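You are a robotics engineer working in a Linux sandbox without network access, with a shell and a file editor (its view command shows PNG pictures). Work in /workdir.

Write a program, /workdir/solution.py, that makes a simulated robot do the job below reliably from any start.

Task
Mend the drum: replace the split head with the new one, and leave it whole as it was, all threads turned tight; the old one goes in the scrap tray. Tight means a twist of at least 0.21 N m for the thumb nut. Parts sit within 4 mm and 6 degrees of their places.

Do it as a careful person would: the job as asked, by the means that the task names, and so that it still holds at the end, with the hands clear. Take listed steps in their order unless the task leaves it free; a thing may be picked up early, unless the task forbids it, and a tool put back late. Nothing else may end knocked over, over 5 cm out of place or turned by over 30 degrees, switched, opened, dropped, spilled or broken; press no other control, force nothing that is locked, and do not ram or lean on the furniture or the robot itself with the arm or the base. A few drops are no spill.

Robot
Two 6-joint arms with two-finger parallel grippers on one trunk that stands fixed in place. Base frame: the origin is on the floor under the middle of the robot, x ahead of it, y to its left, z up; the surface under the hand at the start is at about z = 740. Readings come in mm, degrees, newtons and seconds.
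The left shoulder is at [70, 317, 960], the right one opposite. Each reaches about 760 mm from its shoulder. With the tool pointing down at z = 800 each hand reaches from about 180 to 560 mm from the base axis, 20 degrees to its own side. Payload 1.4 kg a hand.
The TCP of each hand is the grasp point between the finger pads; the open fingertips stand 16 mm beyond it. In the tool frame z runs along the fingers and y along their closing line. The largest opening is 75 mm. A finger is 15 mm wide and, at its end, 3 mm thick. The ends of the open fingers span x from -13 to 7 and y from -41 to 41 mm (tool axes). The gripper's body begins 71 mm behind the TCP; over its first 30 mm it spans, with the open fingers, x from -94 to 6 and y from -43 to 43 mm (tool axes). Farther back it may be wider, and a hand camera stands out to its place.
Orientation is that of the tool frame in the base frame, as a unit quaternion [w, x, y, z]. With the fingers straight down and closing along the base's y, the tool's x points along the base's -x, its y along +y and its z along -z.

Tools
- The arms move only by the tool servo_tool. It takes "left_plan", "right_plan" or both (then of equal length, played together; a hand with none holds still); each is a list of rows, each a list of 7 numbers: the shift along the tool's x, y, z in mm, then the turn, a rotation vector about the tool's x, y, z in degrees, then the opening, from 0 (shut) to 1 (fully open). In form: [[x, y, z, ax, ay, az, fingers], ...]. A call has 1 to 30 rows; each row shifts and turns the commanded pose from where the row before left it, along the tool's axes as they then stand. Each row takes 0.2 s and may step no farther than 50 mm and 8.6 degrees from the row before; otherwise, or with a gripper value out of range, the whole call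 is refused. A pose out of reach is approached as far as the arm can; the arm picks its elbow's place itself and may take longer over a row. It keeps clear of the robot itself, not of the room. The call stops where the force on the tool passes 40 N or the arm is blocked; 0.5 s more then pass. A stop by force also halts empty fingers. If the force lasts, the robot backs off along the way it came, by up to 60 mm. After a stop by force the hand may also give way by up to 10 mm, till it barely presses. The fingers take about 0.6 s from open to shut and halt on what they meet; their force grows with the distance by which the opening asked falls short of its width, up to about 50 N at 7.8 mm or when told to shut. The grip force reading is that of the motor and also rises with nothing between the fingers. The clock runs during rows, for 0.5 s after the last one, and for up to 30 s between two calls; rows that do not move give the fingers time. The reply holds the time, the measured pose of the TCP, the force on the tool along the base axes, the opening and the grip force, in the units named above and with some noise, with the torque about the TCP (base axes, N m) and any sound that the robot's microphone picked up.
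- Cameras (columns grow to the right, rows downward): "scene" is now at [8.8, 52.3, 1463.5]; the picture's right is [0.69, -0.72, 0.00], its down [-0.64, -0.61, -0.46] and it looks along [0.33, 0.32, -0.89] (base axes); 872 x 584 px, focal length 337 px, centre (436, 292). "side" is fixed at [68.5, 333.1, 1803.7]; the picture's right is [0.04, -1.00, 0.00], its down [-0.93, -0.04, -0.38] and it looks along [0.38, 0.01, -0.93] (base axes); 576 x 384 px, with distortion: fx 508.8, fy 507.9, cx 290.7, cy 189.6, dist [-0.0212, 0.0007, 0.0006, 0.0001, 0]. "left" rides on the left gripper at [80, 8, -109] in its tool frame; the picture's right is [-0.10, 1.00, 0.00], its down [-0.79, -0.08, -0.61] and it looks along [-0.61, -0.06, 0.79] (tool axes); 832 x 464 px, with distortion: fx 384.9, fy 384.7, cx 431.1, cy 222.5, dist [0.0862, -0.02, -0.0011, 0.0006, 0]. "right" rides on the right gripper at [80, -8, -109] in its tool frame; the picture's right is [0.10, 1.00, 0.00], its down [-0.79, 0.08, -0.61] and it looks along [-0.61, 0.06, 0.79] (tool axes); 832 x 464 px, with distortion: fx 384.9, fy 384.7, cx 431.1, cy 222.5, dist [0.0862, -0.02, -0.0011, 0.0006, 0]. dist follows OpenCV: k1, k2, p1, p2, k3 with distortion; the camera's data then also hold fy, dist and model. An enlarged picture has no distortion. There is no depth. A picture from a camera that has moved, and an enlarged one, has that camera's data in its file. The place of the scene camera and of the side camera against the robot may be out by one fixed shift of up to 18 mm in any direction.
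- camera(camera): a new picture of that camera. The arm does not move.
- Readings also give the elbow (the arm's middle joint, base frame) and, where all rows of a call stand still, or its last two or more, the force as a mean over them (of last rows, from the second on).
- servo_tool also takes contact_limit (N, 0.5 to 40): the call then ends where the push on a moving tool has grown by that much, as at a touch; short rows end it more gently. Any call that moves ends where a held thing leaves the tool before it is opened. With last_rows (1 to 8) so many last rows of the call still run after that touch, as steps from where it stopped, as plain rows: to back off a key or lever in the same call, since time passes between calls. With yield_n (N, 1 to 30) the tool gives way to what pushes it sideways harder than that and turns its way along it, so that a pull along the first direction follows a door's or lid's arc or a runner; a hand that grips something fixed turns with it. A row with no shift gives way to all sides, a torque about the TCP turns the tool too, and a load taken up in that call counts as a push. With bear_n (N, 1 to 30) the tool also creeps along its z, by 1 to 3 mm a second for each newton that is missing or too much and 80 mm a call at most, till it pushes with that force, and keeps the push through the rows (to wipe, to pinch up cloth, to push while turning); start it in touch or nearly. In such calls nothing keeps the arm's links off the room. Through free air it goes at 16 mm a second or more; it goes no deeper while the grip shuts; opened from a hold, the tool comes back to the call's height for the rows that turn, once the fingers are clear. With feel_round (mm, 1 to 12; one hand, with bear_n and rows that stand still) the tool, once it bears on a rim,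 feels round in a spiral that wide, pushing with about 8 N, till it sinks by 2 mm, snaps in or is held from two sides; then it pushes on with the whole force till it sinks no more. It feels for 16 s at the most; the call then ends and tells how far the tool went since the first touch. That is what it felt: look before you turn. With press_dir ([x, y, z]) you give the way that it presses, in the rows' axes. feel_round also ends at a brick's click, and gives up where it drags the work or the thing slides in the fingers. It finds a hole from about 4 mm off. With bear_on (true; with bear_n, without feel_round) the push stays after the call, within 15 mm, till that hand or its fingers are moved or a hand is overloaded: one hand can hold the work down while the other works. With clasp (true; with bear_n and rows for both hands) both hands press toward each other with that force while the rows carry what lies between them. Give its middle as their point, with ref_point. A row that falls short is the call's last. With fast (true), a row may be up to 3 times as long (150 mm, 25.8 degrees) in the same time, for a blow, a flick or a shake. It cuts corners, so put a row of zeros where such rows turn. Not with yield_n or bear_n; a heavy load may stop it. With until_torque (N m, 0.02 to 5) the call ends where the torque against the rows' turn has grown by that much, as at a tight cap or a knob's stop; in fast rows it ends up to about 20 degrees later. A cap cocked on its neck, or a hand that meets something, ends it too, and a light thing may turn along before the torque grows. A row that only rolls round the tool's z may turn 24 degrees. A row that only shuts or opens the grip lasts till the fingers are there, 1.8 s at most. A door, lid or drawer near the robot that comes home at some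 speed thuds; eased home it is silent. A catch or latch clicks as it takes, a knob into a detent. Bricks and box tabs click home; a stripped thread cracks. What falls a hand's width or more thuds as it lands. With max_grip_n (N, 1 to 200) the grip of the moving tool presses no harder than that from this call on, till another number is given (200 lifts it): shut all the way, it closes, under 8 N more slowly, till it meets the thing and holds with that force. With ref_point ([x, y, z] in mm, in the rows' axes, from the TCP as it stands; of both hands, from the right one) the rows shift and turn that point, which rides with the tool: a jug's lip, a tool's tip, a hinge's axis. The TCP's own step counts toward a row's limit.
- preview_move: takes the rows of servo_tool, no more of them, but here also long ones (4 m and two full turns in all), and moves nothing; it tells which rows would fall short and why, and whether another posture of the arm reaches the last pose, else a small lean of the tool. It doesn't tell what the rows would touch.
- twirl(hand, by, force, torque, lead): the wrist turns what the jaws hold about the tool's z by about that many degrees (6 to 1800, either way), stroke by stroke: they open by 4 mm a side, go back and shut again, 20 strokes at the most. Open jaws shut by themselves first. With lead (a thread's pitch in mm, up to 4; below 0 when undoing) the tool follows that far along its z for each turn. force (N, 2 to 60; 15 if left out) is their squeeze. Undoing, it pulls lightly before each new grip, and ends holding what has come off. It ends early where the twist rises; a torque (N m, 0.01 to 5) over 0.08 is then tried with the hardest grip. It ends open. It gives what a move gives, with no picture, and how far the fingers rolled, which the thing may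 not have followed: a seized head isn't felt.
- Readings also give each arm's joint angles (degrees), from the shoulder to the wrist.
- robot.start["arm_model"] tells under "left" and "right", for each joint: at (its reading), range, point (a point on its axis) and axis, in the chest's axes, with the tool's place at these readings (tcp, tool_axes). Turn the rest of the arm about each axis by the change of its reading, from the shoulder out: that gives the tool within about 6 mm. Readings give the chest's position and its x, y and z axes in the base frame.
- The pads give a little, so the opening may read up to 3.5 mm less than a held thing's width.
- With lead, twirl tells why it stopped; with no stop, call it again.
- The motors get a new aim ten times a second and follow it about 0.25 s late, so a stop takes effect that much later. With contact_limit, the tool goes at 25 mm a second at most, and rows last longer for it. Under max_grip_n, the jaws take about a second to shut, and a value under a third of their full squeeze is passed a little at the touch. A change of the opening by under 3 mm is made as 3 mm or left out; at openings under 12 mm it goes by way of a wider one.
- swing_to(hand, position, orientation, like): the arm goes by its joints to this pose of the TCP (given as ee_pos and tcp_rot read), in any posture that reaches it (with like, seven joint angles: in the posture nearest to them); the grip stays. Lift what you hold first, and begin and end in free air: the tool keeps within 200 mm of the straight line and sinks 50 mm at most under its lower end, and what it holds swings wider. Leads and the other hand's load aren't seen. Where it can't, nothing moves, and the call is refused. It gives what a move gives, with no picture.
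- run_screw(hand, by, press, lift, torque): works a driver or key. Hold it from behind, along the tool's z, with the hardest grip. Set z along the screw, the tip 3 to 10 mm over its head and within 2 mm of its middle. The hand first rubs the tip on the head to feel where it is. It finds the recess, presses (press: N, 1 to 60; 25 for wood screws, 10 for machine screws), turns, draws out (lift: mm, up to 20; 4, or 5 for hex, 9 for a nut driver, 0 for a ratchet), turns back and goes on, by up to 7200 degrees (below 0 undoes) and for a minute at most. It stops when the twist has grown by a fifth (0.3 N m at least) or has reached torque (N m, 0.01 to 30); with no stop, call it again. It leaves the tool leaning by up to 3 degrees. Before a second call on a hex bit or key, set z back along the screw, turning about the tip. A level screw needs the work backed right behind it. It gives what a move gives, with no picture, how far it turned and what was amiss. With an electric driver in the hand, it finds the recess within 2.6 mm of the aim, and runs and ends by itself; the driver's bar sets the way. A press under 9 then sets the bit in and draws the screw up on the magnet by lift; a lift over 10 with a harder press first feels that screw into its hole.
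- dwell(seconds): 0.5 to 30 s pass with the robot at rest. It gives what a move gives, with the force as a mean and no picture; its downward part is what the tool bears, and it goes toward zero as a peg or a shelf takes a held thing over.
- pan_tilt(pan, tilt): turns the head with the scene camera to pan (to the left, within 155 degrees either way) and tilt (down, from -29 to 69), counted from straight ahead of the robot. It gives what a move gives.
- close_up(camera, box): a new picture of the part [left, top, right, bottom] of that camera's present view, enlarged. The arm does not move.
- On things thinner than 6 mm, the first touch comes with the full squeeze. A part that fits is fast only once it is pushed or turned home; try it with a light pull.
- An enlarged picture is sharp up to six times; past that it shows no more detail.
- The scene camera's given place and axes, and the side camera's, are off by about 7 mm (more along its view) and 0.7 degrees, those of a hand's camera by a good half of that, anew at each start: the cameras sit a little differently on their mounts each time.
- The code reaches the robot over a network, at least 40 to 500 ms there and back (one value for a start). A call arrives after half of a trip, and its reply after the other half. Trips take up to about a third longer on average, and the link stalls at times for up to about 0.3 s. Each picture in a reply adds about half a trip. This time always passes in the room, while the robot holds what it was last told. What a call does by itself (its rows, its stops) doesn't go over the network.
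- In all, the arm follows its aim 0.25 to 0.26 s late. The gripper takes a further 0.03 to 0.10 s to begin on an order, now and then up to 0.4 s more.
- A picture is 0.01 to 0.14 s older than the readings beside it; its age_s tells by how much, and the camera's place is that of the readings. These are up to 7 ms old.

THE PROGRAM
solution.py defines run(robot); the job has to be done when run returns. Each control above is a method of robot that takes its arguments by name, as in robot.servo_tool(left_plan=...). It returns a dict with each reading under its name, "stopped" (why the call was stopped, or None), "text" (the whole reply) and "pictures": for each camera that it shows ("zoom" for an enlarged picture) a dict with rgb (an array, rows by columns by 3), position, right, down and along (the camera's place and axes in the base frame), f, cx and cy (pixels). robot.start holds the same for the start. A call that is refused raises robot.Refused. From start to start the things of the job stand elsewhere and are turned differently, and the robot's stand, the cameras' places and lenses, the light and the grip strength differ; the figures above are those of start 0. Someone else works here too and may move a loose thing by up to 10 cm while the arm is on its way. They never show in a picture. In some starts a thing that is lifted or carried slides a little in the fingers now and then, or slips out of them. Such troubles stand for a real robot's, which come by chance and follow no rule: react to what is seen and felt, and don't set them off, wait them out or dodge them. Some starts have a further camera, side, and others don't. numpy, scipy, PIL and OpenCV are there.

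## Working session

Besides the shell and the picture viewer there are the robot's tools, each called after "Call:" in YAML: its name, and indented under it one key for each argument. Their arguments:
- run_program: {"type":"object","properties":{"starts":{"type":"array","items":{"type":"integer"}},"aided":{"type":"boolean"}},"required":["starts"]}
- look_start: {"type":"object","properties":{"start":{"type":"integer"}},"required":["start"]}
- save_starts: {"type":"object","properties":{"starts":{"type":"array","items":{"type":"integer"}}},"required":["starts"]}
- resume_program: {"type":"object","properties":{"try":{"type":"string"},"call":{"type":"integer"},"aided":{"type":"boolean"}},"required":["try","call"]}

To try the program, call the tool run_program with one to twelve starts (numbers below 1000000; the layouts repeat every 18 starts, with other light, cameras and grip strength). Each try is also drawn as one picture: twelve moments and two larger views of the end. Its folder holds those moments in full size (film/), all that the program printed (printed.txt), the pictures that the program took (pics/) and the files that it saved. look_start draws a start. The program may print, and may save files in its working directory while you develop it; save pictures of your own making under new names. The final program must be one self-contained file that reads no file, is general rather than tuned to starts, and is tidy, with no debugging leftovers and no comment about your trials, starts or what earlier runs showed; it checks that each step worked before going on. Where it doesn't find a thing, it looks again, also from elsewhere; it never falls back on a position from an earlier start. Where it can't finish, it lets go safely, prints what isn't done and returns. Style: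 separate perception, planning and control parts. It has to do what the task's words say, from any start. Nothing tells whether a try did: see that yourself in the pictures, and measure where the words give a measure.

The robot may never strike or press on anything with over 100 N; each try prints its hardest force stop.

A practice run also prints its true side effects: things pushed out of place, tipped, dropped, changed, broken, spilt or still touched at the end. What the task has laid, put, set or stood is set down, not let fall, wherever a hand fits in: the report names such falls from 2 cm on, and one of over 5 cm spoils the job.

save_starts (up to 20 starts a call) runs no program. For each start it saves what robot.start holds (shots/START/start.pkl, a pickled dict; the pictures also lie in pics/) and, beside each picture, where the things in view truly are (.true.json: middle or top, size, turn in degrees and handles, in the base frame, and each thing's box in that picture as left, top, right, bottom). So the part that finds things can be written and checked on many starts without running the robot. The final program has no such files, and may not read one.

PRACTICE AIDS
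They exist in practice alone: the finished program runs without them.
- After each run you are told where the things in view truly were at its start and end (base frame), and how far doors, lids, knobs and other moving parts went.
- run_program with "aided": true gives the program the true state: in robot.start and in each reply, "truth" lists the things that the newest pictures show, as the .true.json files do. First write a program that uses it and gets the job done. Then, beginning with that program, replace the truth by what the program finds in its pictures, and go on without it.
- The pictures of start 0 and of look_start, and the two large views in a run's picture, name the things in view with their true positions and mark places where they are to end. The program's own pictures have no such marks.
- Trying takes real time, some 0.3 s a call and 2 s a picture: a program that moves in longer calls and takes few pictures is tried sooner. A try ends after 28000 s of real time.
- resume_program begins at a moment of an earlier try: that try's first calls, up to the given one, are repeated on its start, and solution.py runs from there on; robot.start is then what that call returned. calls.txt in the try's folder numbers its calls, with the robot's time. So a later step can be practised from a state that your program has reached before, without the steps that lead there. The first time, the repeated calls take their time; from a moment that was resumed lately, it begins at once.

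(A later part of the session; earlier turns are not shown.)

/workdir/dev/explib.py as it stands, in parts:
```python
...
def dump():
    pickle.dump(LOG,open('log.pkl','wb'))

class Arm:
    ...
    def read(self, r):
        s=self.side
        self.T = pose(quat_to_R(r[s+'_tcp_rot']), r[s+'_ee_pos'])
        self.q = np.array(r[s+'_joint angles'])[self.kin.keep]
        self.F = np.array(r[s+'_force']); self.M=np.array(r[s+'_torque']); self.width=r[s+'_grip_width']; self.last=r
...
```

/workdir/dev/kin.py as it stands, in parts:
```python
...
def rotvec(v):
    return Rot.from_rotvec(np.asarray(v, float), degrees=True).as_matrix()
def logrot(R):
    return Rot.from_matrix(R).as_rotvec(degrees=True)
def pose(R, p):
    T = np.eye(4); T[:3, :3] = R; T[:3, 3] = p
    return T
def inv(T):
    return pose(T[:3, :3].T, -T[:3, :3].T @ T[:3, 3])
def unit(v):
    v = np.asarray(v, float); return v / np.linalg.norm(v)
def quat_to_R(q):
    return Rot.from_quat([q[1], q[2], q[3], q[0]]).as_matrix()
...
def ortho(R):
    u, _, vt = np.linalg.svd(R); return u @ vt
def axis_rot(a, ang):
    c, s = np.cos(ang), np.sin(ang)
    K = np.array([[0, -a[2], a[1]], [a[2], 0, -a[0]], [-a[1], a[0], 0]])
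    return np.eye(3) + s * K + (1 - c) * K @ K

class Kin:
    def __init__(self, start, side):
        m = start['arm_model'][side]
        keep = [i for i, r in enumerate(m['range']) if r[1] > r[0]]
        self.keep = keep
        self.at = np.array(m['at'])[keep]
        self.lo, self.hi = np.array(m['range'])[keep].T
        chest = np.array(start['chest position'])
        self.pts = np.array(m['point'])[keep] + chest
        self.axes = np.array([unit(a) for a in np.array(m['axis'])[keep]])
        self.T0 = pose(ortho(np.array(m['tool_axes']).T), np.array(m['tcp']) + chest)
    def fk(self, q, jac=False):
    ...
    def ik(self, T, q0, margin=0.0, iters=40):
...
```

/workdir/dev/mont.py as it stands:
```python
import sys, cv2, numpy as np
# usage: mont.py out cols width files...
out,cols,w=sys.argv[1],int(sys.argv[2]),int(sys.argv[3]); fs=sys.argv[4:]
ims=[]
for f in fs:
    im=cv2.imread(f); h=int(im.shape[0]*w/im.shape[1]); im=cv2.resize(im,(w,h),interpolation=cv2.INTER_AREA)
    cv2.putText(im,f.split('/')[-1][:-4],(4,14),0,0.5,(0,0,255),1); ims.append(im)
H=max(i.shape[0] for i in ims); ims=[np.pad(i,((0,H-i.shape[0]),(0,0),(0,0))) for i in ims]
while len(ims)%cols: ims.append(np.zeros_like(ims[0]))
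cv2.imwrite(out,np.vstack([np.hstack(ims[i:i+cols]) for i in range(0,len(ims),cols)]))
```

View /workdir/view/a.png

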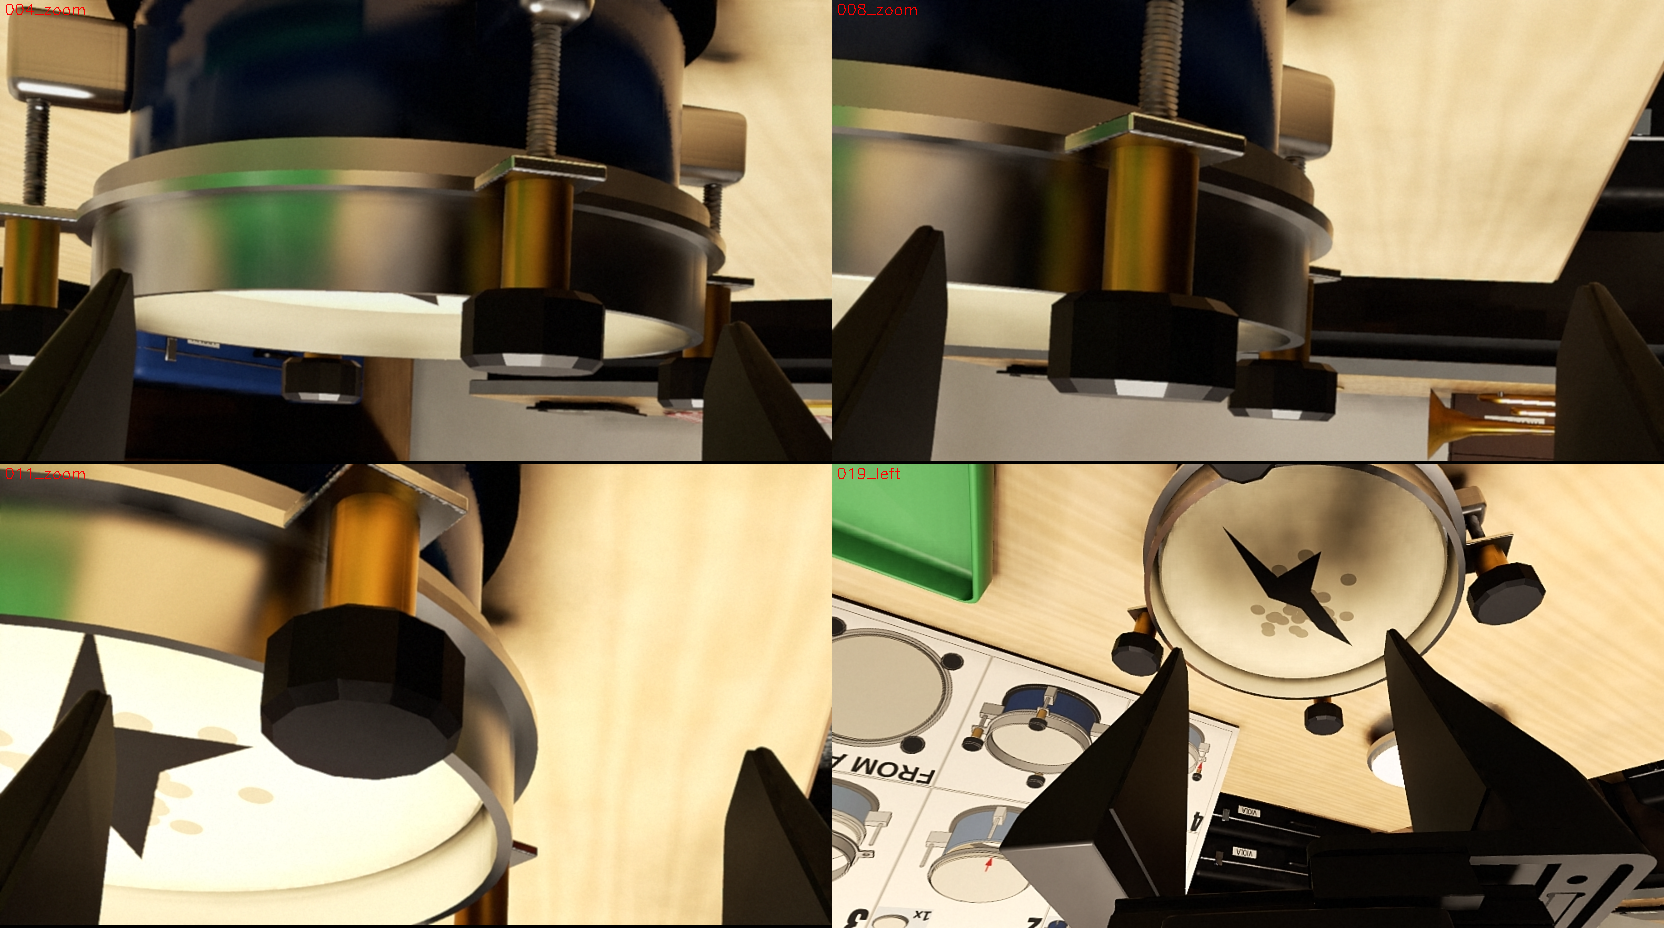

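```bash
cd /workdir; cat > dev/vis.py <<'EOF'
import cv2

class Picture:
    """One camera picture with its lens, prepared for edge searches."""
    def __init__(self, data):
        self.rgb = np.asarray(data['rgb'])
        self.h, self.w = self.rgb.shape[:2]
        self.f = np.array([data['f'], data.get('fy', data['f'])], float)
        self.c = np.array([data['cx'], data['cy']], float)
        self.dist = np.array(data.get('dist', np.zeros(5)), float)
        axes = np.column_stack([data['right'], data['down'], data['along']])
        self.pose = pose(ortho(axes), data['position'])
        self.tone = cv2.GaussianBlur(np.log(self.rgb.astype(np.float32) + 40), (0, 0), 0.8)
        self.blocked = np.zeros((self.h, self.w), np.uint8)

    def project(self, P):
        z = np.maximum(P[..., 2], 1.0)
        x, y = np.clip(P[..., 0] / z, -9, 9), np.clip(P[..., 1] / z, -9, 9)
        k1, k2, p1, p2 = self.dist[:4]
        r2 = np.minimum(x * x + y * y, 2.0)
        k = 1 + k1 * r2 + k2 * r2 * r2
        u = x * k + 2 * p1 * x * y + p2 * (r2 + 2 * x * x)
        v = y * k + 2 * p2 * x * y + p1 * (r2 + 2 * y * y)
        return np.stack([u, v], -1) * self.f + self.c - PIXEL_CENTRE

    def rays(self, px):
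        K = np.array([[self.f[0], 0, self.c[0]], [0, self.f[1], self.c[1]], [0, 0, 1]])
        xy = cv2.undistortPoints(np.asarray(px, float).reshape(-1, 1, 2) + PIXEL_CENTRE, K, self.dist)[:, 0]
        return np.column_stack([xy, np.ones(len(xy))])

    def free(self, px, margin=3):
        ok = (px[:, 0] > margin) & (px[:, 0] < self.w - 1 - margin) & (px[:, 1] > margin) & (px[:, 1] < self.h - 1 - margin)
        i = np.rint(px[ok]).astype(int)
        ok[ok] = self.blocked[i[:, 1], i[:, 0]] == 0
        return ok

    def sample(self, image, px):
        px = px.astype(np.float32)
        return cv2.remap(image, px[..., 0], px[..., 1], cv2.INTER_LINEAR, borderMode=cv2.BORDER_REPLICATE)

    def edge_profile(self, px, normal, signed, reach):
        """Edge strength at whole-pixel steps along each normal; signed edges must brighten along it."""
        steps = np.arange(-reach - 1, reach + 2)
        line = px[:, None] + steps[None, :, None] * normal[:, None]
        side = 1.5 * normal[:, None, ::-1] * [1, -1]
        tone = sum(self.sample(self.tone, line + k * side) for k in (-1, 0, 1)) / 3
        g = (tone[:, 2:] - tone[:, :-2]) / 2
        size = np.sqrt((g * g).mean(-1))
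        return np.where(signed[:, None], np.maximum(g.mean(-1), 0), size)

PIXEL_CENTRE = 0.5

def apply(T, P):
    return np.asarray(P) @ T[:3, :3].T + T[:3, 3]

def twist(x):
    return pose(rotvec(x[3:]), x[:3])

def untwist(T):
    return np.r_[T[:3, 3], logrot(T[:3, :3])]

def edge_rows(P, tangent, dark=None, tag=0):
    """Edge samples as rows: point, tangent, direction of the darker side (zero if unknown), tag."""
    P = np.atleast_2d(P)
    out = np.zeros((len(P), 10))
    out[:, :3], out[:, 3:6], out[:, 9] = P, tangent, tag
    if dark is not None:
        out[:, 6:9] = dark
    return out

def circle(r, z, step=3.0, dark=None, tag=0, at=(0, 0)):
    """dark: (radial, vertical) direction of the darker side."""
    a = np.linspace(0, 2 * np.pi, max(8, int(2 * np.pi * r / step)), endpoint=False)
    out = np.column_stack([np.cos(a), np.sin(a), 0 * a])
    side = None if dark is None else dark[0] * out + [0, 0, dark[1]]
    return edge_rows(r * out + [at[0], at[1], z], np.cross([0, 0, 1], out), side, tag)

def line(a, b, step=2.0, dark=None, tag=0):
    a, b = np.array(a, float), np.array(b, float)
    n = max(1, int(np.linalg.norm(b - a) / step))
    return edge_rows(a + ((np.arange(n) + 0.5) / n)[:, None] * (b - a), unit(b - a), dark, tag)

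def outline(profile, eye, step=2.0, dark=0, tag=0, at=(0, 0), ends=(True, True)):
    """Silhouette of a convex turned body; profile: (radius, height) from the bottom up; dark: +1 inside, -1 outside."""
    shift = np.array([at[0], at[1], 0.0])
    e = eye - shift
    rho, phi = np.hypot(e[0], e[1]), np.arctan2(e[1], e[0])
    prof = np.array(profile, float)
    d = np.diff(prof, axis=0)
    normals = np.vstack([[0, -1], np.column_stack([d[:, 1], -d[:, 0]]), [0, 1]])
    middle = np.array([0, 0, prof[:, 1].mean()])
    rows = [np.zeros((0, 10))]
    for i, (r, z) in enumerate(prof):
        if (i == 0 and not ends[0]) or (i == len(prof) - 1 and not ends[1]):
            continue
        c = circle(r, z, step, tag=tag)
        away = c[:, :2] @ e[:2] / r - r
        facing = [n[0] * away + n[1] * (e[2] - z) > 0 for n in normals[i:i + 2]]
        rows.append(c[facing[0] != facing[1]])
    for (r0, z0), (r1, z1), n in zip(prof[:-1], prof[1:], normals[1:-1]):
        cos = (r0 - n[1] * (e[2] - z0) / n[0]) / max(rho, 1e-6)
        if abs(cos) < 1:
            for a in (phi + np.arccos(cos), phi - np.arccos(cos)):
                u = np.array([np.cos(a), np.sin(a)])
                rows.append(line([*(r0 * u), z0], [*(r1 * u), z1], step, tag=tag))
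    rows = np.vstack(rows)
    rows[:, 6:9] = dark * (middle - rows[:, :3]) / 10
    rows[:, :3] += shift
    return rows

def behind_cylinder(P, eye, r, z0, z1, at=(0, 0), hollow=False):
    d = eye - P
    p = P[:, :2] - at
    a = np.maximum((d[:, :2] ** 2).sum(1), 1e-9)
    b = (p * d[:, :2]).sum(1) / a
    disc = b * b - ((p * p).sum(1) - r * r) / a
    root = np.sqrt(np.maximum(disc, 0))
    t0, t1 = -b - root, -b + root
    dz = np.where(np.abs(d[:, 2]) < 1e-6, 1e-6, d[:, 2])
    s0, s1 = np.sort([(z0 - P[:, 2]) / dz, (z1 - P[:, 2]) / dz], axis=0)
    s0, s1 = np.maximum(s0, 0), np.minimum(s1, 1)
    if hollow:
        return (disc > 0) & (((t0 > s0) & (t0 < s1)) | ((t1 > s0) & (t1 < s1)))
    return (disc > 0) & (np.maximum(t0, s0) < np.minimum(t1, s1))

def behind_box(P, eye, lo, hi):
    d = eye - P
    d = np.where(np.abs(d) < 1e-6, 1e-6, d)
    t = np.sort([(lo - P) / d, (hi - P) / d], axis=0)
    return np.maximum(t[0].max(1), 0) < np.minimum(t[1].min(1), 1)

class Fit:
    def __init__(self, T, info, support, count, found, tags, hit):
        self.T, self.info, self.support, self.count, self.found = T, info, support, count, found
        self.tags, self.hit = tags, hit

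def visible_edges(pic, shape, T, others=()):
    """Edge samples of a shape at pose T (camera frame) that nothing hides: rows, pixels, normals, signed."""
    eye = inv(T)[:3, 3]
    rows = shape.edges(eye)
    rows = rows[~shape.hides(rows[:, :3], eye)]
    for other, To in others:
        rows = rows[~other.hides(apply(inv(To) @ T, rows[:, :3]), inv(To)[:3, 3])]
    P = apply(T, rows[:, :3])
    px = pic.project(P)
    keep = pic.free(px) & (P[:, 2] > 25)
    rows, P, px = rows[keep], P[keep], px[keep]
    tangent = pic.project(P + 0.1 * rows[:, 3:6] @ T[:3, :3].T) - px
    normal = tangent[:, ::-1] * [1, -1] / np.maximum(np.linalg.norm(tangent, axis=1, keepdims=True), 1e-9)
    toward_dark = ((pic.project(P + 0.1 * rows[:, 6:9] @ T[:3, :3].T) - px) * normal).sum(1)
    normal[toward_dark > 0] *= -1
    return rows, px, normal, rows[:, 6:9].any(1)

def match_edges(pic, px, normal, signed, reach):
    """For each sample the offset of the likeliest edge along its normal, and a weight from 0 to 1."""
    g = pic.edge_profile(px, normal, signed, reach + 1)
    left, mid, right = g[:, :-2], g[:, 1:-1], g[:, 2:]
    steps = np.arange(-reach, reach + 1)
    strength = np.where((mid >= left) & (mid > right) & (mid > 0.012), mid / (mid + 0.04), 0)
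    best = np.argmax(strength * np.exp(-(steps / (0.9 * reach)) ** 2), axis=1)
    i = np.arange(len(px))
    l, m, r = left[i, best], mid[i, best], right[i, best]
    fine = np.clip(0.5 * (l - r) / np.minimum(l - 2 * m + r, -1e-9), -0.5, 0.5)
    return steps[best] + fine, strength[i, best]

def edge_jacobian(pic, T, points, px, normal):
    P = apply(T, points)
    grad = np.column_stack([((pic.project(P + 0.05 * axis) - px) * normal).sum(1) / 0.05 for axis in T[:3, :3].T])
    return np.hstack([grad, np.cross(points, grad) * np.pi / 180])

def refine(pic, shape, T, prior, prior_info, reaches, others=(), noise=1.2):
    """Robust Gauss-Newton fit of a pose to the picture's edges, held by a prior."""
    info, tags, hit = np.zeros((6, 6)), np.zeros(0), np.zeros(0)
    for reach in reaches:
        rows, px, normal, signed = visible_edges(pic, shape, T, others)
        if len(rows) < 8:
            return Fit(T, np.zeros((6, 6)), 0.0, len(rows), 0.0, np.zeros(0), np.zeros(0))
        offset, strength = match_edges(pic, px, normal, signed, reach)
        J = edge_jacobian(pic, T, rows[:, :3], px, normal)
        x, off = np.zeros(6), untwist(inv(prior) @ T)
        scale = max(0.8, reach / 4)
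        for widen in (2.0, 1.4, 1.0, 1.0):
            w = strength / (1 + ((offset - J @ x) / (scale * widen)) ** 2) ** 2 / (noise * scale) ** 2
            info = J.T @ (J * w[:, None])
            x = np.linalg.solve(info + prior_info, J.T @ (w * offset) - prior_info @ off)
        T = T @ twist(x)
        tags, hit = rows[:, 9], strength * np.exp(-((offset - J @ x) / 1.5) ** 2)
    return Fit(T, info, hit.mean(), len(hit), hit.sum(), tags, hit)

def best_shifts(pic, shape, T, radius, count, others=(), slack=3.0):
    """Poses that shift the shape's picture onto the strongest matches within radius pixels."""
    rows, px, normal, signed = visible_edges(pic, shape, T, others)
    if len(rows) < 8:
        return []
    cell = max(2, int(slack))
    grey = cv2.GaussianBlur(pic.tone.mean(-1), (0, 0), 0.7)
    gx, gy = cv2.Sobel(grey, cv2.CV_32F, 1, 0) / 8, cv2.Sobel(grey, cv2.CV_32F, 0, 1) / 8
    size = np.hypot(gx, gy) + 1e-6
    strength = size / (size + 0.04) * (pic.blocked == 0) * (size > 0.012)
    n = int(radius / cell) + 1
    maps = []
    for a in np.arange(16) * np.pi / 8:
        m = strength * np.maximum((gx * np.cos(a) + gy * np.sin(a)) / size, 0) ** 12
        m = cv2.dilate(m.astype(np.float32), np.ones((cell + 1, cell + 1), np.uint8))
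        m = cv2.GaussianBlur(m, (0, 0), slack / 2)[::cell, ::cell]
        maps.append(np.pad(m, n + 1))
    way = np.rint(np.arctan2(normal[:, 1], normal[:, 0]) * 8 / np.pi).astype(int) % 16
    score = np.zeros((2 * n + 1, 2 * n + 1), np.float32)
    for (u, v), k, s in zip(np.rint(px / cell).astype(int) + 1, way, signed):
        patch = maps[k][v:v + 2 * n + 1, u:u + 2 * n + 1]
        score += patch if s else 0.6 * np.maximum(patch, maps[k - 8][v:v + 2 * n + 1, u:u + 2 * n + 1])
    peaks = np.argwhere(score >= cv2.dilate(score, np.ones((5, 5), np.uint8)))
    peaks = peaks[np.argsort(-score[peaks[:, 0], peaks[:, 1]])[:count]]
    middle = px.mean(0)
    out = []
    for v, u in (peaks - n) * cell:
        a, b = (unit(r) for r in pic.rays([middle, middle + [u, v]]))
        centre = apply(T, rows[:, :3].mean(0))
        out.append(pose(T[:3, :3], T[:3, 3] + np.linalg.norm(centre) * (b - a)))
    return out
EOF
cat > dev/model0.py <<'EOF'
G=dict(rim_in=81.,rim_out=83.,rim_z=93.,knob_r=14.3,knob_top=109.,knob_bot=94.,ch_top=2.,ch_bot=1.,barrel=7.,ear_z=72.,film_r=79.,film_z=77.,fl_r=89.,fl_z0=69.,fl_z1=71.5,ring_r=84.5,ring_z0=61.,ring_z1=69.,base_r=84.,base_z=6.,shell_r=76.,rod=3.,rodR=99.)
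Z0=85.
class Drum0:
    def __init__(s,g,extra=False): s.g=g; s.extra=extra; s.at=[(g['rodR']*np.cos(a),g['rodR']*np.sin(a)) for a in np.arange(4)*np.pi/2]
    def edges(s,eye):
        g=s.g; eye=eye+[0,0,Z0]
        rows=[circle(g['rim_in'],g['rim_z'],dark=(1,0),tag=1),circle(g['rim_out'],g['rim_z'],dark=(-1,0),tag=2)]
        for i,at in enumerate(s.at):
            r=g['knob_r']
            rows.append(outline([(r-g['ch_bot'],g['knob_bot']),(r,g['knob_bot']+g['ch_bot']),(r,g['knob_top']-g['ch_top']),(r-g['ch_top'],g['knob_top'])],eye,dark=1,tag=3,at=at))
            rows.append(outline([(g['barrel'],g['ear_z']),(g['barrel'],g['knob_bot'])],eye,tag=4,at=at,ends=(False,False)))
        if s.extra:
            rows+=[circle(g['film_r'],g['film_z'],dark=(1,0),tag=5),circle(g['fl_r'],g['fl_z1'],tag=6),circle(g['fl_r'],g['fl_z0'],tag=7),circle(g['ring_r'],g['ring_z0'],tag=8),circle(g['base_r'],0,dark=(-1,0),tag=9)]
        rows=np.vstack(rows); rows[:,2]-=Z0
        return rows
    def hides(s,P,eye):
        g=s.g; P=P+[0,0,Z0]; eye=eye+[0,0,Z0]
        h=behind_cylinder(P,eye,82,69,92.7,hollow=True)|behind_cylinder(P,eye,76,0,75.5)|behind_cylinder(P,eye,83.5,62,69)|behind_cylinder(P,eye,87.5,69.7,70.8)|behind_cylinder(P,eye,82,1,5)
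        for at in s.at:
            h|=behind_cylinder(P,eye,13.3,95.5,107,at)|behind_cylinder(P,eye,6.3,72,95,at)
        return h
EOF
cat > dev/tools.py <<'EOF'
import json, pickle, glob, os
from PIL import Image
np.set_printoptions(precision=2, suppress=True, linewidth=200)
def load_pic(path):
    d=json.load(open(path[:-4]+'.json')); d['rgb']=np.array(Image.open(path).convert('RGB')); return d
def run_pics(run):
    """pictures of a run paired with the latest readings"""
    log=pickle.load(open(run+'/log.pkl','rb')); files=sorted(f for f in glob.glob(run+'/pics/*.png') if not os.path.basename(f).startswith('000_'))
    out=[]; last=log[0][2]; i=0
    for name,kw,r in log[1:]:
        if 'left_ee_pos' in r: last=r
        if name in('camera','close_up'):
            out.append((files[i],kw['camera'],last,r)); i+=1
    return log,out
def draw(pic,shape,T,others=(),img=None,scale=1,col=None):
    if img is None: img=cv2.resize(np.ascontiguousarray(pic.rgb[...,::-1]),None,fx=scale,fy=scale,interpolation=cv2.INTER_CUBIC)
    rows,px,n,s=visible_edges(pic,shape,T,others)
    cols=[(0,0,255),(0,255,0),(255,0,0),(255,0,255),(255,255,0),(0,160,255)]
    for r,p in zip(rows,px):
        cv2.circle(img,tuple(np.rint(((p+.5)*scale-.5)*16).astype(int)),14,col or cols[int(r[9])%6],-1,cv2.LINE_AA,4)
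    return img
EOF
cat > dev/t2.py <<'EOF'
for f in ('kin','vis','model0','tools'): exec(open(f'dev/{f}.py').read())
import time
log,pics=run_pics('runs/004_start0')
W=pose(rotvec([0,0,45]),[390,350,740+Z0])
shape=Drum0(G)
res=[]
for f,cam,rd,r in pics:
    pic=Picture(load_pic(f))
    if 'zoom' not in f:
        for poly in ([(346,175),(365,200),(365,464),(150,464),(160,370)],[(560,158),(545,180),(565,464),(832,464),(820,380)],[(150,464),(270,420),(470,360),(832,360),(832,464)]):
            poly=np.array(poly,np.int32)
            if cam=='right': poly[:,0]=888-poly[:,0]
            cv2.fillPoly(pic.blocked,[poly],1)
    T0=inv(pic.pose)@W
    t=time.time()
    if 'zoom' in f:
        T0=res[-1][1]; cands=[T0]
    else: cands=best_shifts(pic,shape,T0,90,4,slack=6)
    pi=np.diag(1/np.array([20,20,20,5,5,5.])**2)
    fits=[refine(pic,shape,c,T0,pi,(16,12,8,6,4,3,3)) for c in cands]
    b=max(fits,key=lambda x:x.found)
    Ttool=pose(quat_to_R(rd[cam+'_tcp_rot']),rd[cam+'_ee_pos'])
    true_cam=W@inv(b.T); true_tool=true_cam@inv(pic.pose)@Ttool
    print(f[-13:],'%.2f %d'%(b.support,b.count),np.array([x.found for x in fits]).round(),'dp',true_tool[:3,3]-Ttool[:3,3],'dr',logrot(true_tool[:3,:3]@Ttool[:3,:3].T),'tool',untwist(inv(Ttool)@true_tool),'%.2f'%(time.time()-t))
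    res.append((f,b.T,pic))
    cv2.imwrite('view/o_'+f.split('/')[-1],draw(pic,shape,b.T))
pickle.dump([(f,T,p.blocked) for f,T,p in res],open('view/fits004.pkl','wb'))
EOF
python3 dev/t2.py
```

```text
003_right.png 0.30 439 [134.  94.  84.  71.] dp [-4.59 -0.61  4.47] dr [ 2.4   0.39 -2.47] tool [-1.73  3.77 -4.92  0.96 -1.94  2.71] 0.30
/004_zoom.png 0.25 538 [133.] dp [-4.66 -0.56  7.03] dr [ 1.93  0.54 -2.44] tool [-3.72  3.86 -6.54  1.   -1.45  2.62] 0.04
007_right.png 0.30 461 [140.  67.  83.  76.] dp [-6.93  1.43  6.45] dr [ 1.09  1.16 -2.62] tool [-5.08  7.05 -4.    1.17 -0.85  2.71] 0.29
/008_zoom.png 0.32 298 [94.] dp [-8.08 -0.26  5.81] dr [ 1.31  0.93 -3.06] tool [-3.4   7.88 -5.04  1.63 -1.11  2.83] 0.04
010_right.png 0.50 491 [248. 116.  65.  70.] dp [ 0.22 10.32 14.53] dr [ 2.74 -0.77 -3.5 ] tool [-15.96   1.74  -7.74   1.92  -2.86   2.91] 0.28
/011_zoom.png 0.39 173 [68.] dp [-1.56  7.58 10.4 ] dr [ 1.72 -0.77 -3.52] tool [-11.32   2.97  -5.58   2.1   -1.86   2.84] 0.03
/016_left.png 0.56 470 [263.  87.  55.  45.] dp [ 4.9  -8.82  3.82] dr [-2.01 -4.49 -1.34] tool [-3.81 -9.43 -3.59  3.3  -3.89 -0.18] 0.27
/019_left.png 0.55 467 [259.  47.  53.  36.] dp [ 6.55 -5.52  3.3 ] dr [-2.13 -4.95 -1.49] tool [-2.74 -8.31 -2.78  4.87 -2.72  0.31] 0.27
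/021_left.png 0.52 541 [279.  40.  58.  54.] dp [ 6.86 -4.97  2.81] dr [-2.82 -4.7  -0.89] tool [-1.46 -8.42 -2.57  5.42 -1.21  0.27] 0.28
/023_left.png 0.58 564 [326.  64.  70.  51.] dp [  1.95 -11.34  -4.92] dr [-4.35 -2.38  0.18] tool [ 9.58 -7.89 -1.59  3.64  2.61 -2.15] 0.29
/026_left.png 0.49 503 [247.  57.  43.  45.] dp [7.33 3.15 3.55] dr [-2.59 -5.12 -0.83] tool [-1.96 -7.75 -3.5   4.62  3.44  0.67] 0.28
/028_left.png 0.36 537 [195.  58.  41.  52.] dp [ 37.67 -16.25  11.46] dr [-1.68  5.96  1.27] tool [-20.04 -36.74  -7.94  -2.95   5.59  -0.12] 0.28
/030_left.png 0.52 476 [247.  24.  40.  35.] dp [ 7.07 -0.02  3.58] dr [-2.55 -5.24 -1.  ] tool [-1.17 -7.08 -3.36  5.58  1.91  0.44] 0.27
/033_left.png 0.40 419 [167.  39.  29.  13.] dp [19.2  -0.21  8.8 ] dr [-2.41  0.68 -1.1 ] tool [ -9.03 -17.02  -8.64   0.56   2.45   1.09] 0.27
/035_left.png 0.34 418 [143.  28.  21.  25.] dp [28.96  0.71  6.2 ] dr [-0.69  2.33 -0.39] tool [ -0.05 -28.96  -6.26  -2.33   0.6    0.55] 0.27
/037_left.png 0.55 481 [265.  65.  68.  45.] dp [ 5.36 -2.19 -2.05] dr [-3.93 -3.99 -0.19] tool [ 2.29 -5.66  0.68  4.05  3.58 -1.48] 0.28
/040_left.png 0.54 484 [263.  33.  50.  43.] dp [ 6.92 -4.96  1.76] dr [-2.33 -5.08 -1.11] tool [-2.13 -8.27 -1.64  5.18 -2.3   0.54] 0.29
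/042_left.png 0.58 384 [221.  55.  50.  27.] dp [7.28 0.67 0.35] dr [-3.26 -4.58 -0.44] tool [-0.69 -7.28 -0.33  4.43  3.32 -1.05] 0.29
/044_left.png 0.60 464 [280.  40.  64.  35.] dp [ 6.23 -3.97  6.18] dr [-2.13 -4.29 -1.66] tool [-1.9  -8.01 -5.    4.96  0.3  -1.05] 0.29
/047_left.png 0.52 469 [245.  41.  41.  36.] dp [ 9.36 -8.32 -0.92] dr [-0.63 -4.79 -0.36] tool [  0.15 -12.53   0.74   4.04  -2.68   0.08] 0.30
/049_left.png 0.43 470 [203.  32.  21.  35.] dp [10.03  3.18  8.06] dr [-3.2  -4.46 -0.24] tool [-3.91 -9.94 -7.84  4.58  3.03  0.02] 0.29
/051_left.png 0.53 516 [276.  43.  54.  63.] dp [ 6.44 -2.27  2.54] dr [-3.6  -4.19 -0.68] tool [ 1.35 -6.56 -2.88  4.28  3.5  -0.63] 0.31
/054_left.png 0.63 563 [355.  74.  63.  31.] dp [  3.52 -12.09   2.03] dr [-3.56 -3.62 -0.98] tool [  2.73 -11.83  -3.91   5.    -1.06  -0.79] 0.29
/056_left.png 0.55 511 [282.  30.  42.  39.] dp [ 6.47 -7.07  2.19] dr [-2.7  -4.6  -1.25] tool [-0.25 -9.59 -2.16  5.27 -1.47  0.21] 0.29
/058_left.png 0.61 403 [247. 171.  66.  46.] dp [ 3.59 -9.69  6.  ] dr [-2.37 -4.38 -1.73] tool [-3.91 -9.93 -5.37  3.6  -3.84  0.1 ] 0.30
/061_left.png 0.52 497 [257.  47.  67.  61.] dp [ 4.4  -9.46  1.35] dr [-2.8  -4.68 -1.3 ] tool [ -1.61 -10.33  -1.17   4.17  -3.66   0.8 ] 0.29
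/063_left.png 0.61 567 [349.  62.  64.  44.] dp [ 5.23 -8.29  4.05] dr [-3.53 -3.67 -1.15] tool [ 1.93 -9.27 -4.78  5.1   0.71 -0.85] 0.31
/065_left.png 0.56 405 [228.  46.  29.  28.] dp [2.02 7.04 4.71] dr [-4.36 -6.62 -2.28] tool [-7.77  0.89 -3.82  8.02  1.42  1.34] 0.29
/067_left.png 0.46 463 [213.  18.  37.  29.] dp [3.67 4.71 8.2 ] dr [-4.75 -5.57 -2.16] tool [-6.08 -2.06 -7.85  6.84  2.88  1.76] 0.28
/070_left.png 0.58 509 [295.  63.  46.  61.] dp [ 5.27 -5.95  1.87] dr [-3.85 -3.55 -0.73] tool [ 2.8  -6.99 -3.16  4.4   2.51 -1.5 ] 0.29
/072_left.png 0.54 526 [287.  32.  48.  32.] dp [ 7.37 -6.14  1.28] dr [-2.61 -4.68 -1.11] tool [-0.06 -9.58 -1.33  5.37 -0.94  0.49] 0.30
/075_left.png 0.57 508 [291.  45.  60.  37.] dp [ 4.86 -9.39  4.11] dr [-3.07 -4.21 -1.19] tool [ -1.78 -10.51  -3.87   4.62  -2.68   0.05] 0.30
/077_left.png 0.54 463 [248.  45.  38.  42.] dp [ 1.84 -6.92  1.13] dr [-1.73 -5.12 -1.29] tool [-3.5  -6.3  -0.73  0.72 -5.41  1.06] 0.29
/079_left.png 0.62 562 [346.  64.  57.  64.] dp [ 6.23 -5.61  5.25] dr [-2.17 -4.87 -1.5 ] tool [-3.49 -8.24 -4.21  4.81 -2.74 -0.02] 0.29
/082_left.png 0.62 566 [350.  66.  65.  69.] dp [  2.22 -12.62   2.57] dr [-3.57 -3.16 -1.18] tool [  4.3  -11.07  -5.45   4.74  -0.13  -1.3 ] 0.30
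/084_left.png 0.58 505 [290.  58.  44.  39.] dp [ 6.63 -5.17  3.24] dr [-2.77 -4.51 -1.39] tool [-0.45 -8.31 -3.45  5.44 -0.09 -0.6 ] 0.31
```

```bash
cd /workdir; cat > dev/t3.py <<'EOF'
for f in ('kin','vis','model0','tools'): exec(open(f'dev/{f}.py').read())
fits=pickle.load(open('view/fits004.pkl','rb'))
data=[]
for f,T,bl in fits:
    if any(k in f for k in ('028_','033_','035_')): continue
    p=Picture(load_pic(f)); p.blocked=bl; data.append([p,T,f])
g=dict(G)
names=['rim_in','rim_out','rim_z','knob_r','knob_bot','ch_top','barrel']
for it in range(8):
    extra=it>=4
    if it==4: names+=['film_r','film_z','fl_r','fl_z1','fl_z0','ring_r','ring_z0','base_r']
    H=np.zeros((len(names),)*2); bb=np.zeros(len(names)); sup=[]
    for d in data:
        pic,T,f=d; shape=Drum0(g,extra)
        fit=refine(pic,shape,T,T,np.eye(6)*1e-3,(8,5,3) if it<3 else (3,)); d[1]=T=fit.T; sup.append(fit.support)
        rows,px,n,s=visible_edges(pic,shape,T)
        off,st=match_edges(pic,px,n,s,4)
        J=edge_jacobian(pic,T,rows[:,:3],px,n)
        Js=[]
        from scipy.spatial import cKDTree
        for k in names:
            g2=dict(g); g2[k]+=0.05
            r2=Drum0(g2,extra).edges(inv(T)[:3,3])
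            key=lambda r: np.column_stack([r[:,:3],r[:,9]*100])
            dd,i=cKDTree(key(r2)).query(key(rows))
            v=((pic.project(apply(T,r2[i,:3]))-px)*n).sum(1)/0.05
            v[dd>0.1]=0; Js.append(v)
        Js=np.array(Js).T; w=st/(1+(off/1.5)**2)**2
        A=J.T@(J*w[:,None])+1e-6*np.eye(6); B=J.T@(Js*w[:,None])
        H+=Js.T@(Js*w[:,None])-B.T@np.linalg.solve(A,B); bb+=Js.T@(w*off)-B.T@np.linalg.solve(A,J.T@(w*off))
    x=np.linalg.solve(H+np.eye(len(names))*1,bb)
    for k,v in zip(names,x): g[k]+=v*1.5
    print(it,round(np.mean(sup),3),{k:round(float(g[k]),2) for k in names})
for pic,T,f in data: cv2.imwrite('view/o_'+f.split('/')[-1],draw(pic,Drum0(g,True),T))
EOF
python3 dev/t3.py;  python3 dev/mont.py view/a.png 2 832 view/o_004_zoom.png view/o_011_zoom.png view/o_054_left.png view/o_028_left.png
```

```text
0 0.517 {'rim_in': 81.08, 'rim_out': 84.05, 'rim_z': 92.86, 'knob_r': 14.12, 'knob_bot': 94.75, 'ch_top': 2.49, 'barrel': 6.78}
1 0.62 {'rim_in': 81.11, 'rim_out': 84.1, 'rim_z': 92.69, 'knob_r': 14.05, 'knob_bot': 94.94, 'ch_top': 2.19, 'barrel': 6.67}
2 0.629 {'rim_in': 81.12, 'rim_out': 84.11, 'rim_z': 92.7, 'knob_r': 14.08, 'knob_bot': 95.02, 'ch_top': 2.23, 'barrel': 6.64}
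3 0.63 {'rim_in': 81.06, 'rim_out': 84.11, 'rim_z': 92.72, 'knob_r': 14.08, 'knob_bot': 95.06, 'ch_top': 2.21, 'barrel': 6.63}
4 0.603 {'rim_in': 81.14, 'rim_out': 84.12, 'rim_z': 92.73, 'knob_r': 14.09, 'knob_bot': 95.1, 'ch_top': 2.17, 'barrel': 6.64, 'film_r': 78.95, 'film_z': 76.18, 'fl_r': 89.0, 'fl_z1': 71.78, 'fl_z0': 68.78, 'ring_r': 84.5, 'ring_z0': 60.65, 'base_r': 84.0}
5 0.62 {'rim_in': 81.1, 'rim_out': 84.13, 'rim_z': 92.77, 'knob_r': 14.09, 'knob_bot': 95.13, 'ch_top': 2.14, 'barrel': 6.64, 'film_r': 78.89, 'film_z': 76.48, 'fl_r': 89.0, 'fl_z1': 71.91, 'fl_z0': 68.78, 'ring_r': 84.5, 'ring_z0': 60.63, 'base_r': 84.0}
6 0.621 {'rim_in': 81.13, 'rim_out': 84.13, 'rim_z': 92.78, 'knob_r': 14.09, 'knob_bot': 95.14, 'ch_top': 2.12, 'barrel': 6.64, 'film_r': 78.84, 'film_z': 76.5, 'fl_r': 89.0, 'fl_z1': 71.93, 'fl_z0': 68.79, 'ring_r': 84.5, 'ring_z0': 60.63, 'base_r': 84.0}
7 0.623 {'rim_in': 81.12, 'rim_out': 84.14, 'rim_z': 92.78, 'knob_r': 14.09, 'knob_bot': 95.13, 'ch_top': 2.13, 'barrel': 6.63, 'film_r': 78.76, 'film_z': 76.59, 'fl_r': 89.0, 'fl_z1': 71.92, 'fl_z0': 68.78, 'ring_r': 84.5, 'ring_z0': 60.62, 'base_r': 84.0}
```

View /workdir/view/a.png

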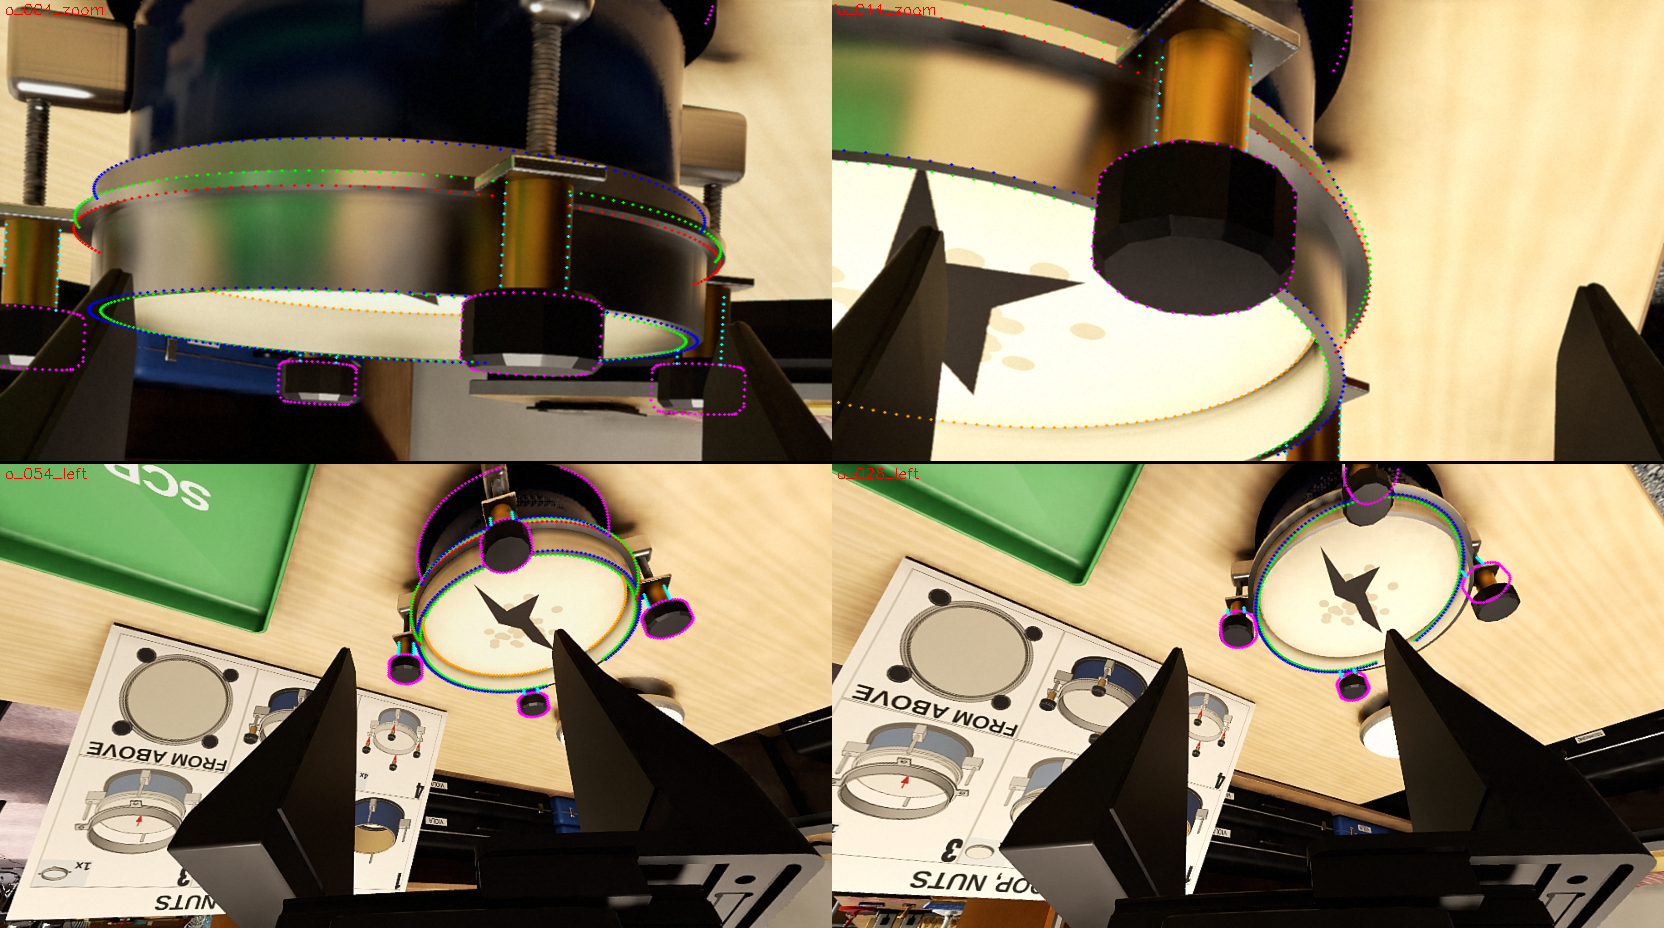

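```bash
cd /workdir; cat > dev/t4.py <<'EOF'
for f in ('kin','vis','model0','tools'): exec(open(f'dev/{f}.py').read())
from scipy.optimize import least_squares
G.update(rim_in=81.1,rim_out=84.1,rim_z=92.8,knob_r=14.1,knob_bot=95.1,ch_top=2.1,barrel=6.6,film_r=78.8,film_z=76.6,fl_z1=71.8,fl_z0=68.8,ring_z0=60.7)
log,pics=run_pics('runs/004_start0')
fits={f:(T,b) for f,T,b in pickle.load(open('view/fits004.pkl','rb'))}
W=pose(rotvec([0,0,45]),[390,350,740+Z0]); kin=Kin(log[0][2],'left')
D=[]; qprev=None
for f,cam,rd,r in pics:
    if cam!='left' or 'zoom' in f: continue
    pic=Picture(load_pic(f)); T,pic.blocked=fits[f]
    T0=inv(W@inv(T)); 
    Tt=pose(quat_to_R(rd['left_tcp_rot']),rd['left_ee_pos'])
    if any(k in f for k in ('028_','033_','035_')):
        Tc=pose(rotvec([-2.5,-5,-1])@Tt[:3,:3],Tt[:3,3]+[7,0,3])@inv(Tt)@pic.pose; T=inv(Tc)@W
    fit=refine(pic,Drum0(G,True),T,T,np.eye(6)*1e-3,(12,8,5,3,3))
    q=np.array(rd['left_joint angles'])[kin.keep]
    q2,e=kin.ik(Tt,q)
    D.append(dict(q=q2,Tt=Tt,cam=pic.pose,true=W@inv(fit.T),T=fit.T,info=fit.info,sup=fit.support,dq=q-(qprev if qprev is not None else q),F=np.r_[rd['left_force'],rd['left_torque']])); qprev=q
print([round(d['sup'],2) for d in D]); print(np.sqrt(np.diag(np.linalg.inv(D[0]['info']))))
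M=[untwist(inv(d['Tt'])@d['cam']) for d in D]; print(np.mean(M,0),np.std(M,0))
pickle.dump(D,open('view/D.pkl','wb'))
mount=twist(np.mean(M,0))
def grav(q):
    R=np.eye(3); p=np.zeros(3); A=[];P=[]
    for a,c,d in zip(kin.axes,kin.pts,np.radians(q-kin.at)):
        A.append(R@a);P.append(R@c+p);Ri=axis_rot(a,d);p=p+R@(c-Ri@c);R=R@Ri
    T=pose(R,p)@kin.T0
    pts=[None,((P[1]+P[2])/2,1.5),((P[2]+P[3])/2,1.0),((P[3]+P[4])/2,.45),((P[4]+P[5])/2,.4),(apply(T,[-30,0,-90]),0.7)]
    return np.array([sum(np.dot(np.cross((c-P[i])/1000,[0,0,-9.81*m]),A[i]) for c,m in pts[max(i,1):]) for i in range(6)])
for d in D: d['g']=grav(d['q'])
print('g',np.mean([d['g'] for d in D],0),np.std([d['g'] for d in D],0))
def model(x,d,use):
    q=d['q']+x[:6]
    if 'g' in use: q=q+x[12:18]*d['g']
    if 'b' in use: q=q+x[18:24]*np.sign(d['dq'])
    if 's' in use: q=q+x[24:30]*(d['q']-kin.at)/57.3
    if 'B' in use: q=q+x[36:42]*np.tanh(d['g']/0.05)
    T=kin.fk(q)@twist(x[6:12])@mount
    if 'w' in use: T=twist(x[30:36])@T
    return T
for use in ('','g','b','s','w','B','gb','gs','gw','gbsw'):
    def res(x,pr=True):
        out=[untwist(inv(d['T'])@inv(model(x,d,use))@W)*[1,1,1,3,3,3] for d in D]
        return np.r_[np.ravel(out),x*0.05] if pr else np.array(out)/[1,1,1,3,3,3]
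    s=least_squares(res,np.zeros(42)); r=res(s.x,False)
    print(use.ljust(5),'rms',r.std(0),'| off',s.x[:6],'mount',s.x[6:12]); 
    if use: print('       ',[s.x[a:a+6] for k,a in (('g',12),('b',18),('s',24),('w',30),('B',36)) if k in use])
EOF
python3 dev/t4.py
```

```text
[np.float64(0.67), np.float64(0.7), np.float64(0.62), np.float64(0.69), np.float64(0.61), np.float64(0.24), np.float64(0.63), np.float64(0.62), np.float64(0.57), np.float64(0.69), np.float64(0.66), np.float64(0.68), np.float64(0.77), np.float64(0.6), np.float64(0.51), np.float64(0.64), np.float64(0.76), np.float64(0.68), np.float64(0.76), np.float64(0.62), np.float64(0.73), np.float64(0.66), np.float64(0.47), np.float64(0.71), np.float64(0.66), np.float64(0.7), np.float64(0.66), np.float64(0.72), np.float64(0.75), np.float64(0.72)]
[0.1  0.06 0.09 0.05 0.05 0.06]
[  80.86    8.27 -110.13  -28.49  -31.37   91.93] [0.27 0.2  0.18 0.07 0.06 0.05]
g [ 0.    5.99  5.28  0.28 -0.04  0.  ] [0.   1.41 0.14 0.17 0.09 0.  ]
      rms [2.08 1.63 3.38 0.37 0.22 0.28] | off [-0.69 -2.93  4.94 -6.5  -2.6   0.46] mount [-3.08 -2.9  -8.92  0.5  -0.17  1.76]
g     rms [1.98 1.24 2.2  0.54 0.27 0.28] | off [-0.79 -5.71  8.57 -5.83 -2.35  0.91] mount [-1.91 -4.28 -3.6   0.52  0.12  2.37]
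        [array([ 0.  ,  0.32, -0.76,  1.36,  2.13, 13.41])]
b     rms [2.12 1.65 2.94 0.41 0.26 0.27] | off [-0.84 -2.98  5.13 -6.74 -2.7   0.48] mount [-2.83 -3.1  -9.74  0.45 -0.18  1.94]
        [array([-0.07,  0.11, -0.13, -0.02, -0.03,  0.02])]
s     rms [1.75 1.23 2.33 0.5  0.33 0.35] | off [-1.68 -3.89  5.4  -6.39 -2.39  0.77] mount [-2.2  -4.58 -7.26  0.49  0.21  2.88]
        [array([ 0.72,  2.27, -0.11,  0.09, -0.14,  0.28])]
w     rms [1.23 1.   2.12 0.31 0.23 0.24] | off [-1.28  0.66  0.64 -5.07 -2.64  1.57] mount [-2.   -5.98  0.64  0.03  0.08  3.  ]
        [array([ 0.61,  1.11, -1.1 , -0.09, -1.37, -0.6 ])]
B     rms [2.05 1.57 3.41 0.39 0.23 0.27] | off [-0.67 -1.49  2.44 -6.37 -2.56  0.44] mount [-2.97 -2.89 -8.54  0.52 -0.15  1.75]
        [array([ 0.  , -1.45,  2.41, -0.03,  0.04,  0.93])]
gb    rms [1.98 1.22 2.14 0.53 0.28 0.28] | off [-0.81 -5.64  7.78 -5.89 -2.34  0.87] mount [-1.9  -4.22 -3.9   0.49  0.12  2.35]
        [array([-0.  ,  0.31, -0.6 ,  1.24,  2.89, 13.99]), array([ 0.  ,  0.02, -0.03, -0.01,  0.11,  0.06])]
gs    rms [1.75 1.09 2.19 0.42 0.3  0.32] | off [-1.93 -6.66 20.6  -7.25 -2.77  0.62] mount [-1.71 -4.4  -7.64  0.24  0.41  2.74]
        [array([-0.  ,  0.49, -2.83,  4.29,  5.87, 20.21]), array([ 0.94, -2.44,  0.13,  2.6 ,  3.55,  0.24])]
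gw    rms [1.25 0.95 2.02 0.33 0.21 0.24] | off [-2.85  0.89  5.33 -4.69 -2.58  1.63] mount [-1.76 -5.93  3.79 -0.06  0.03  2.93]
        [array([ 0.  , -0.01, -0.97,  1.36,  1.61,  1.5 ]), array([ 1.68,  2.52, -1.99, -0.13, -1.93, -2.32])]
gbsw  rms [1.22 0.86 1.95 0.32 0.19 0.24] | off [-2.    4.09  0.11 -4.61 -2.49  1.23] mount [-1.45 -5.38  3.72  0.07  0.16  2.82]
        [array([-0.  , -0.5 , -0.07,  0.52,  3.74,  0.3 ]), array([-0.05,  0.01, -0.05, -0.07,  0.07,  0.  ]), array([-0.47,  4.  ,  0.34,  0.32,  0.75,  0.01]), array([ 0.51, -0.8 , -0.26, -0.17, -1.8 , -1.68])]
```

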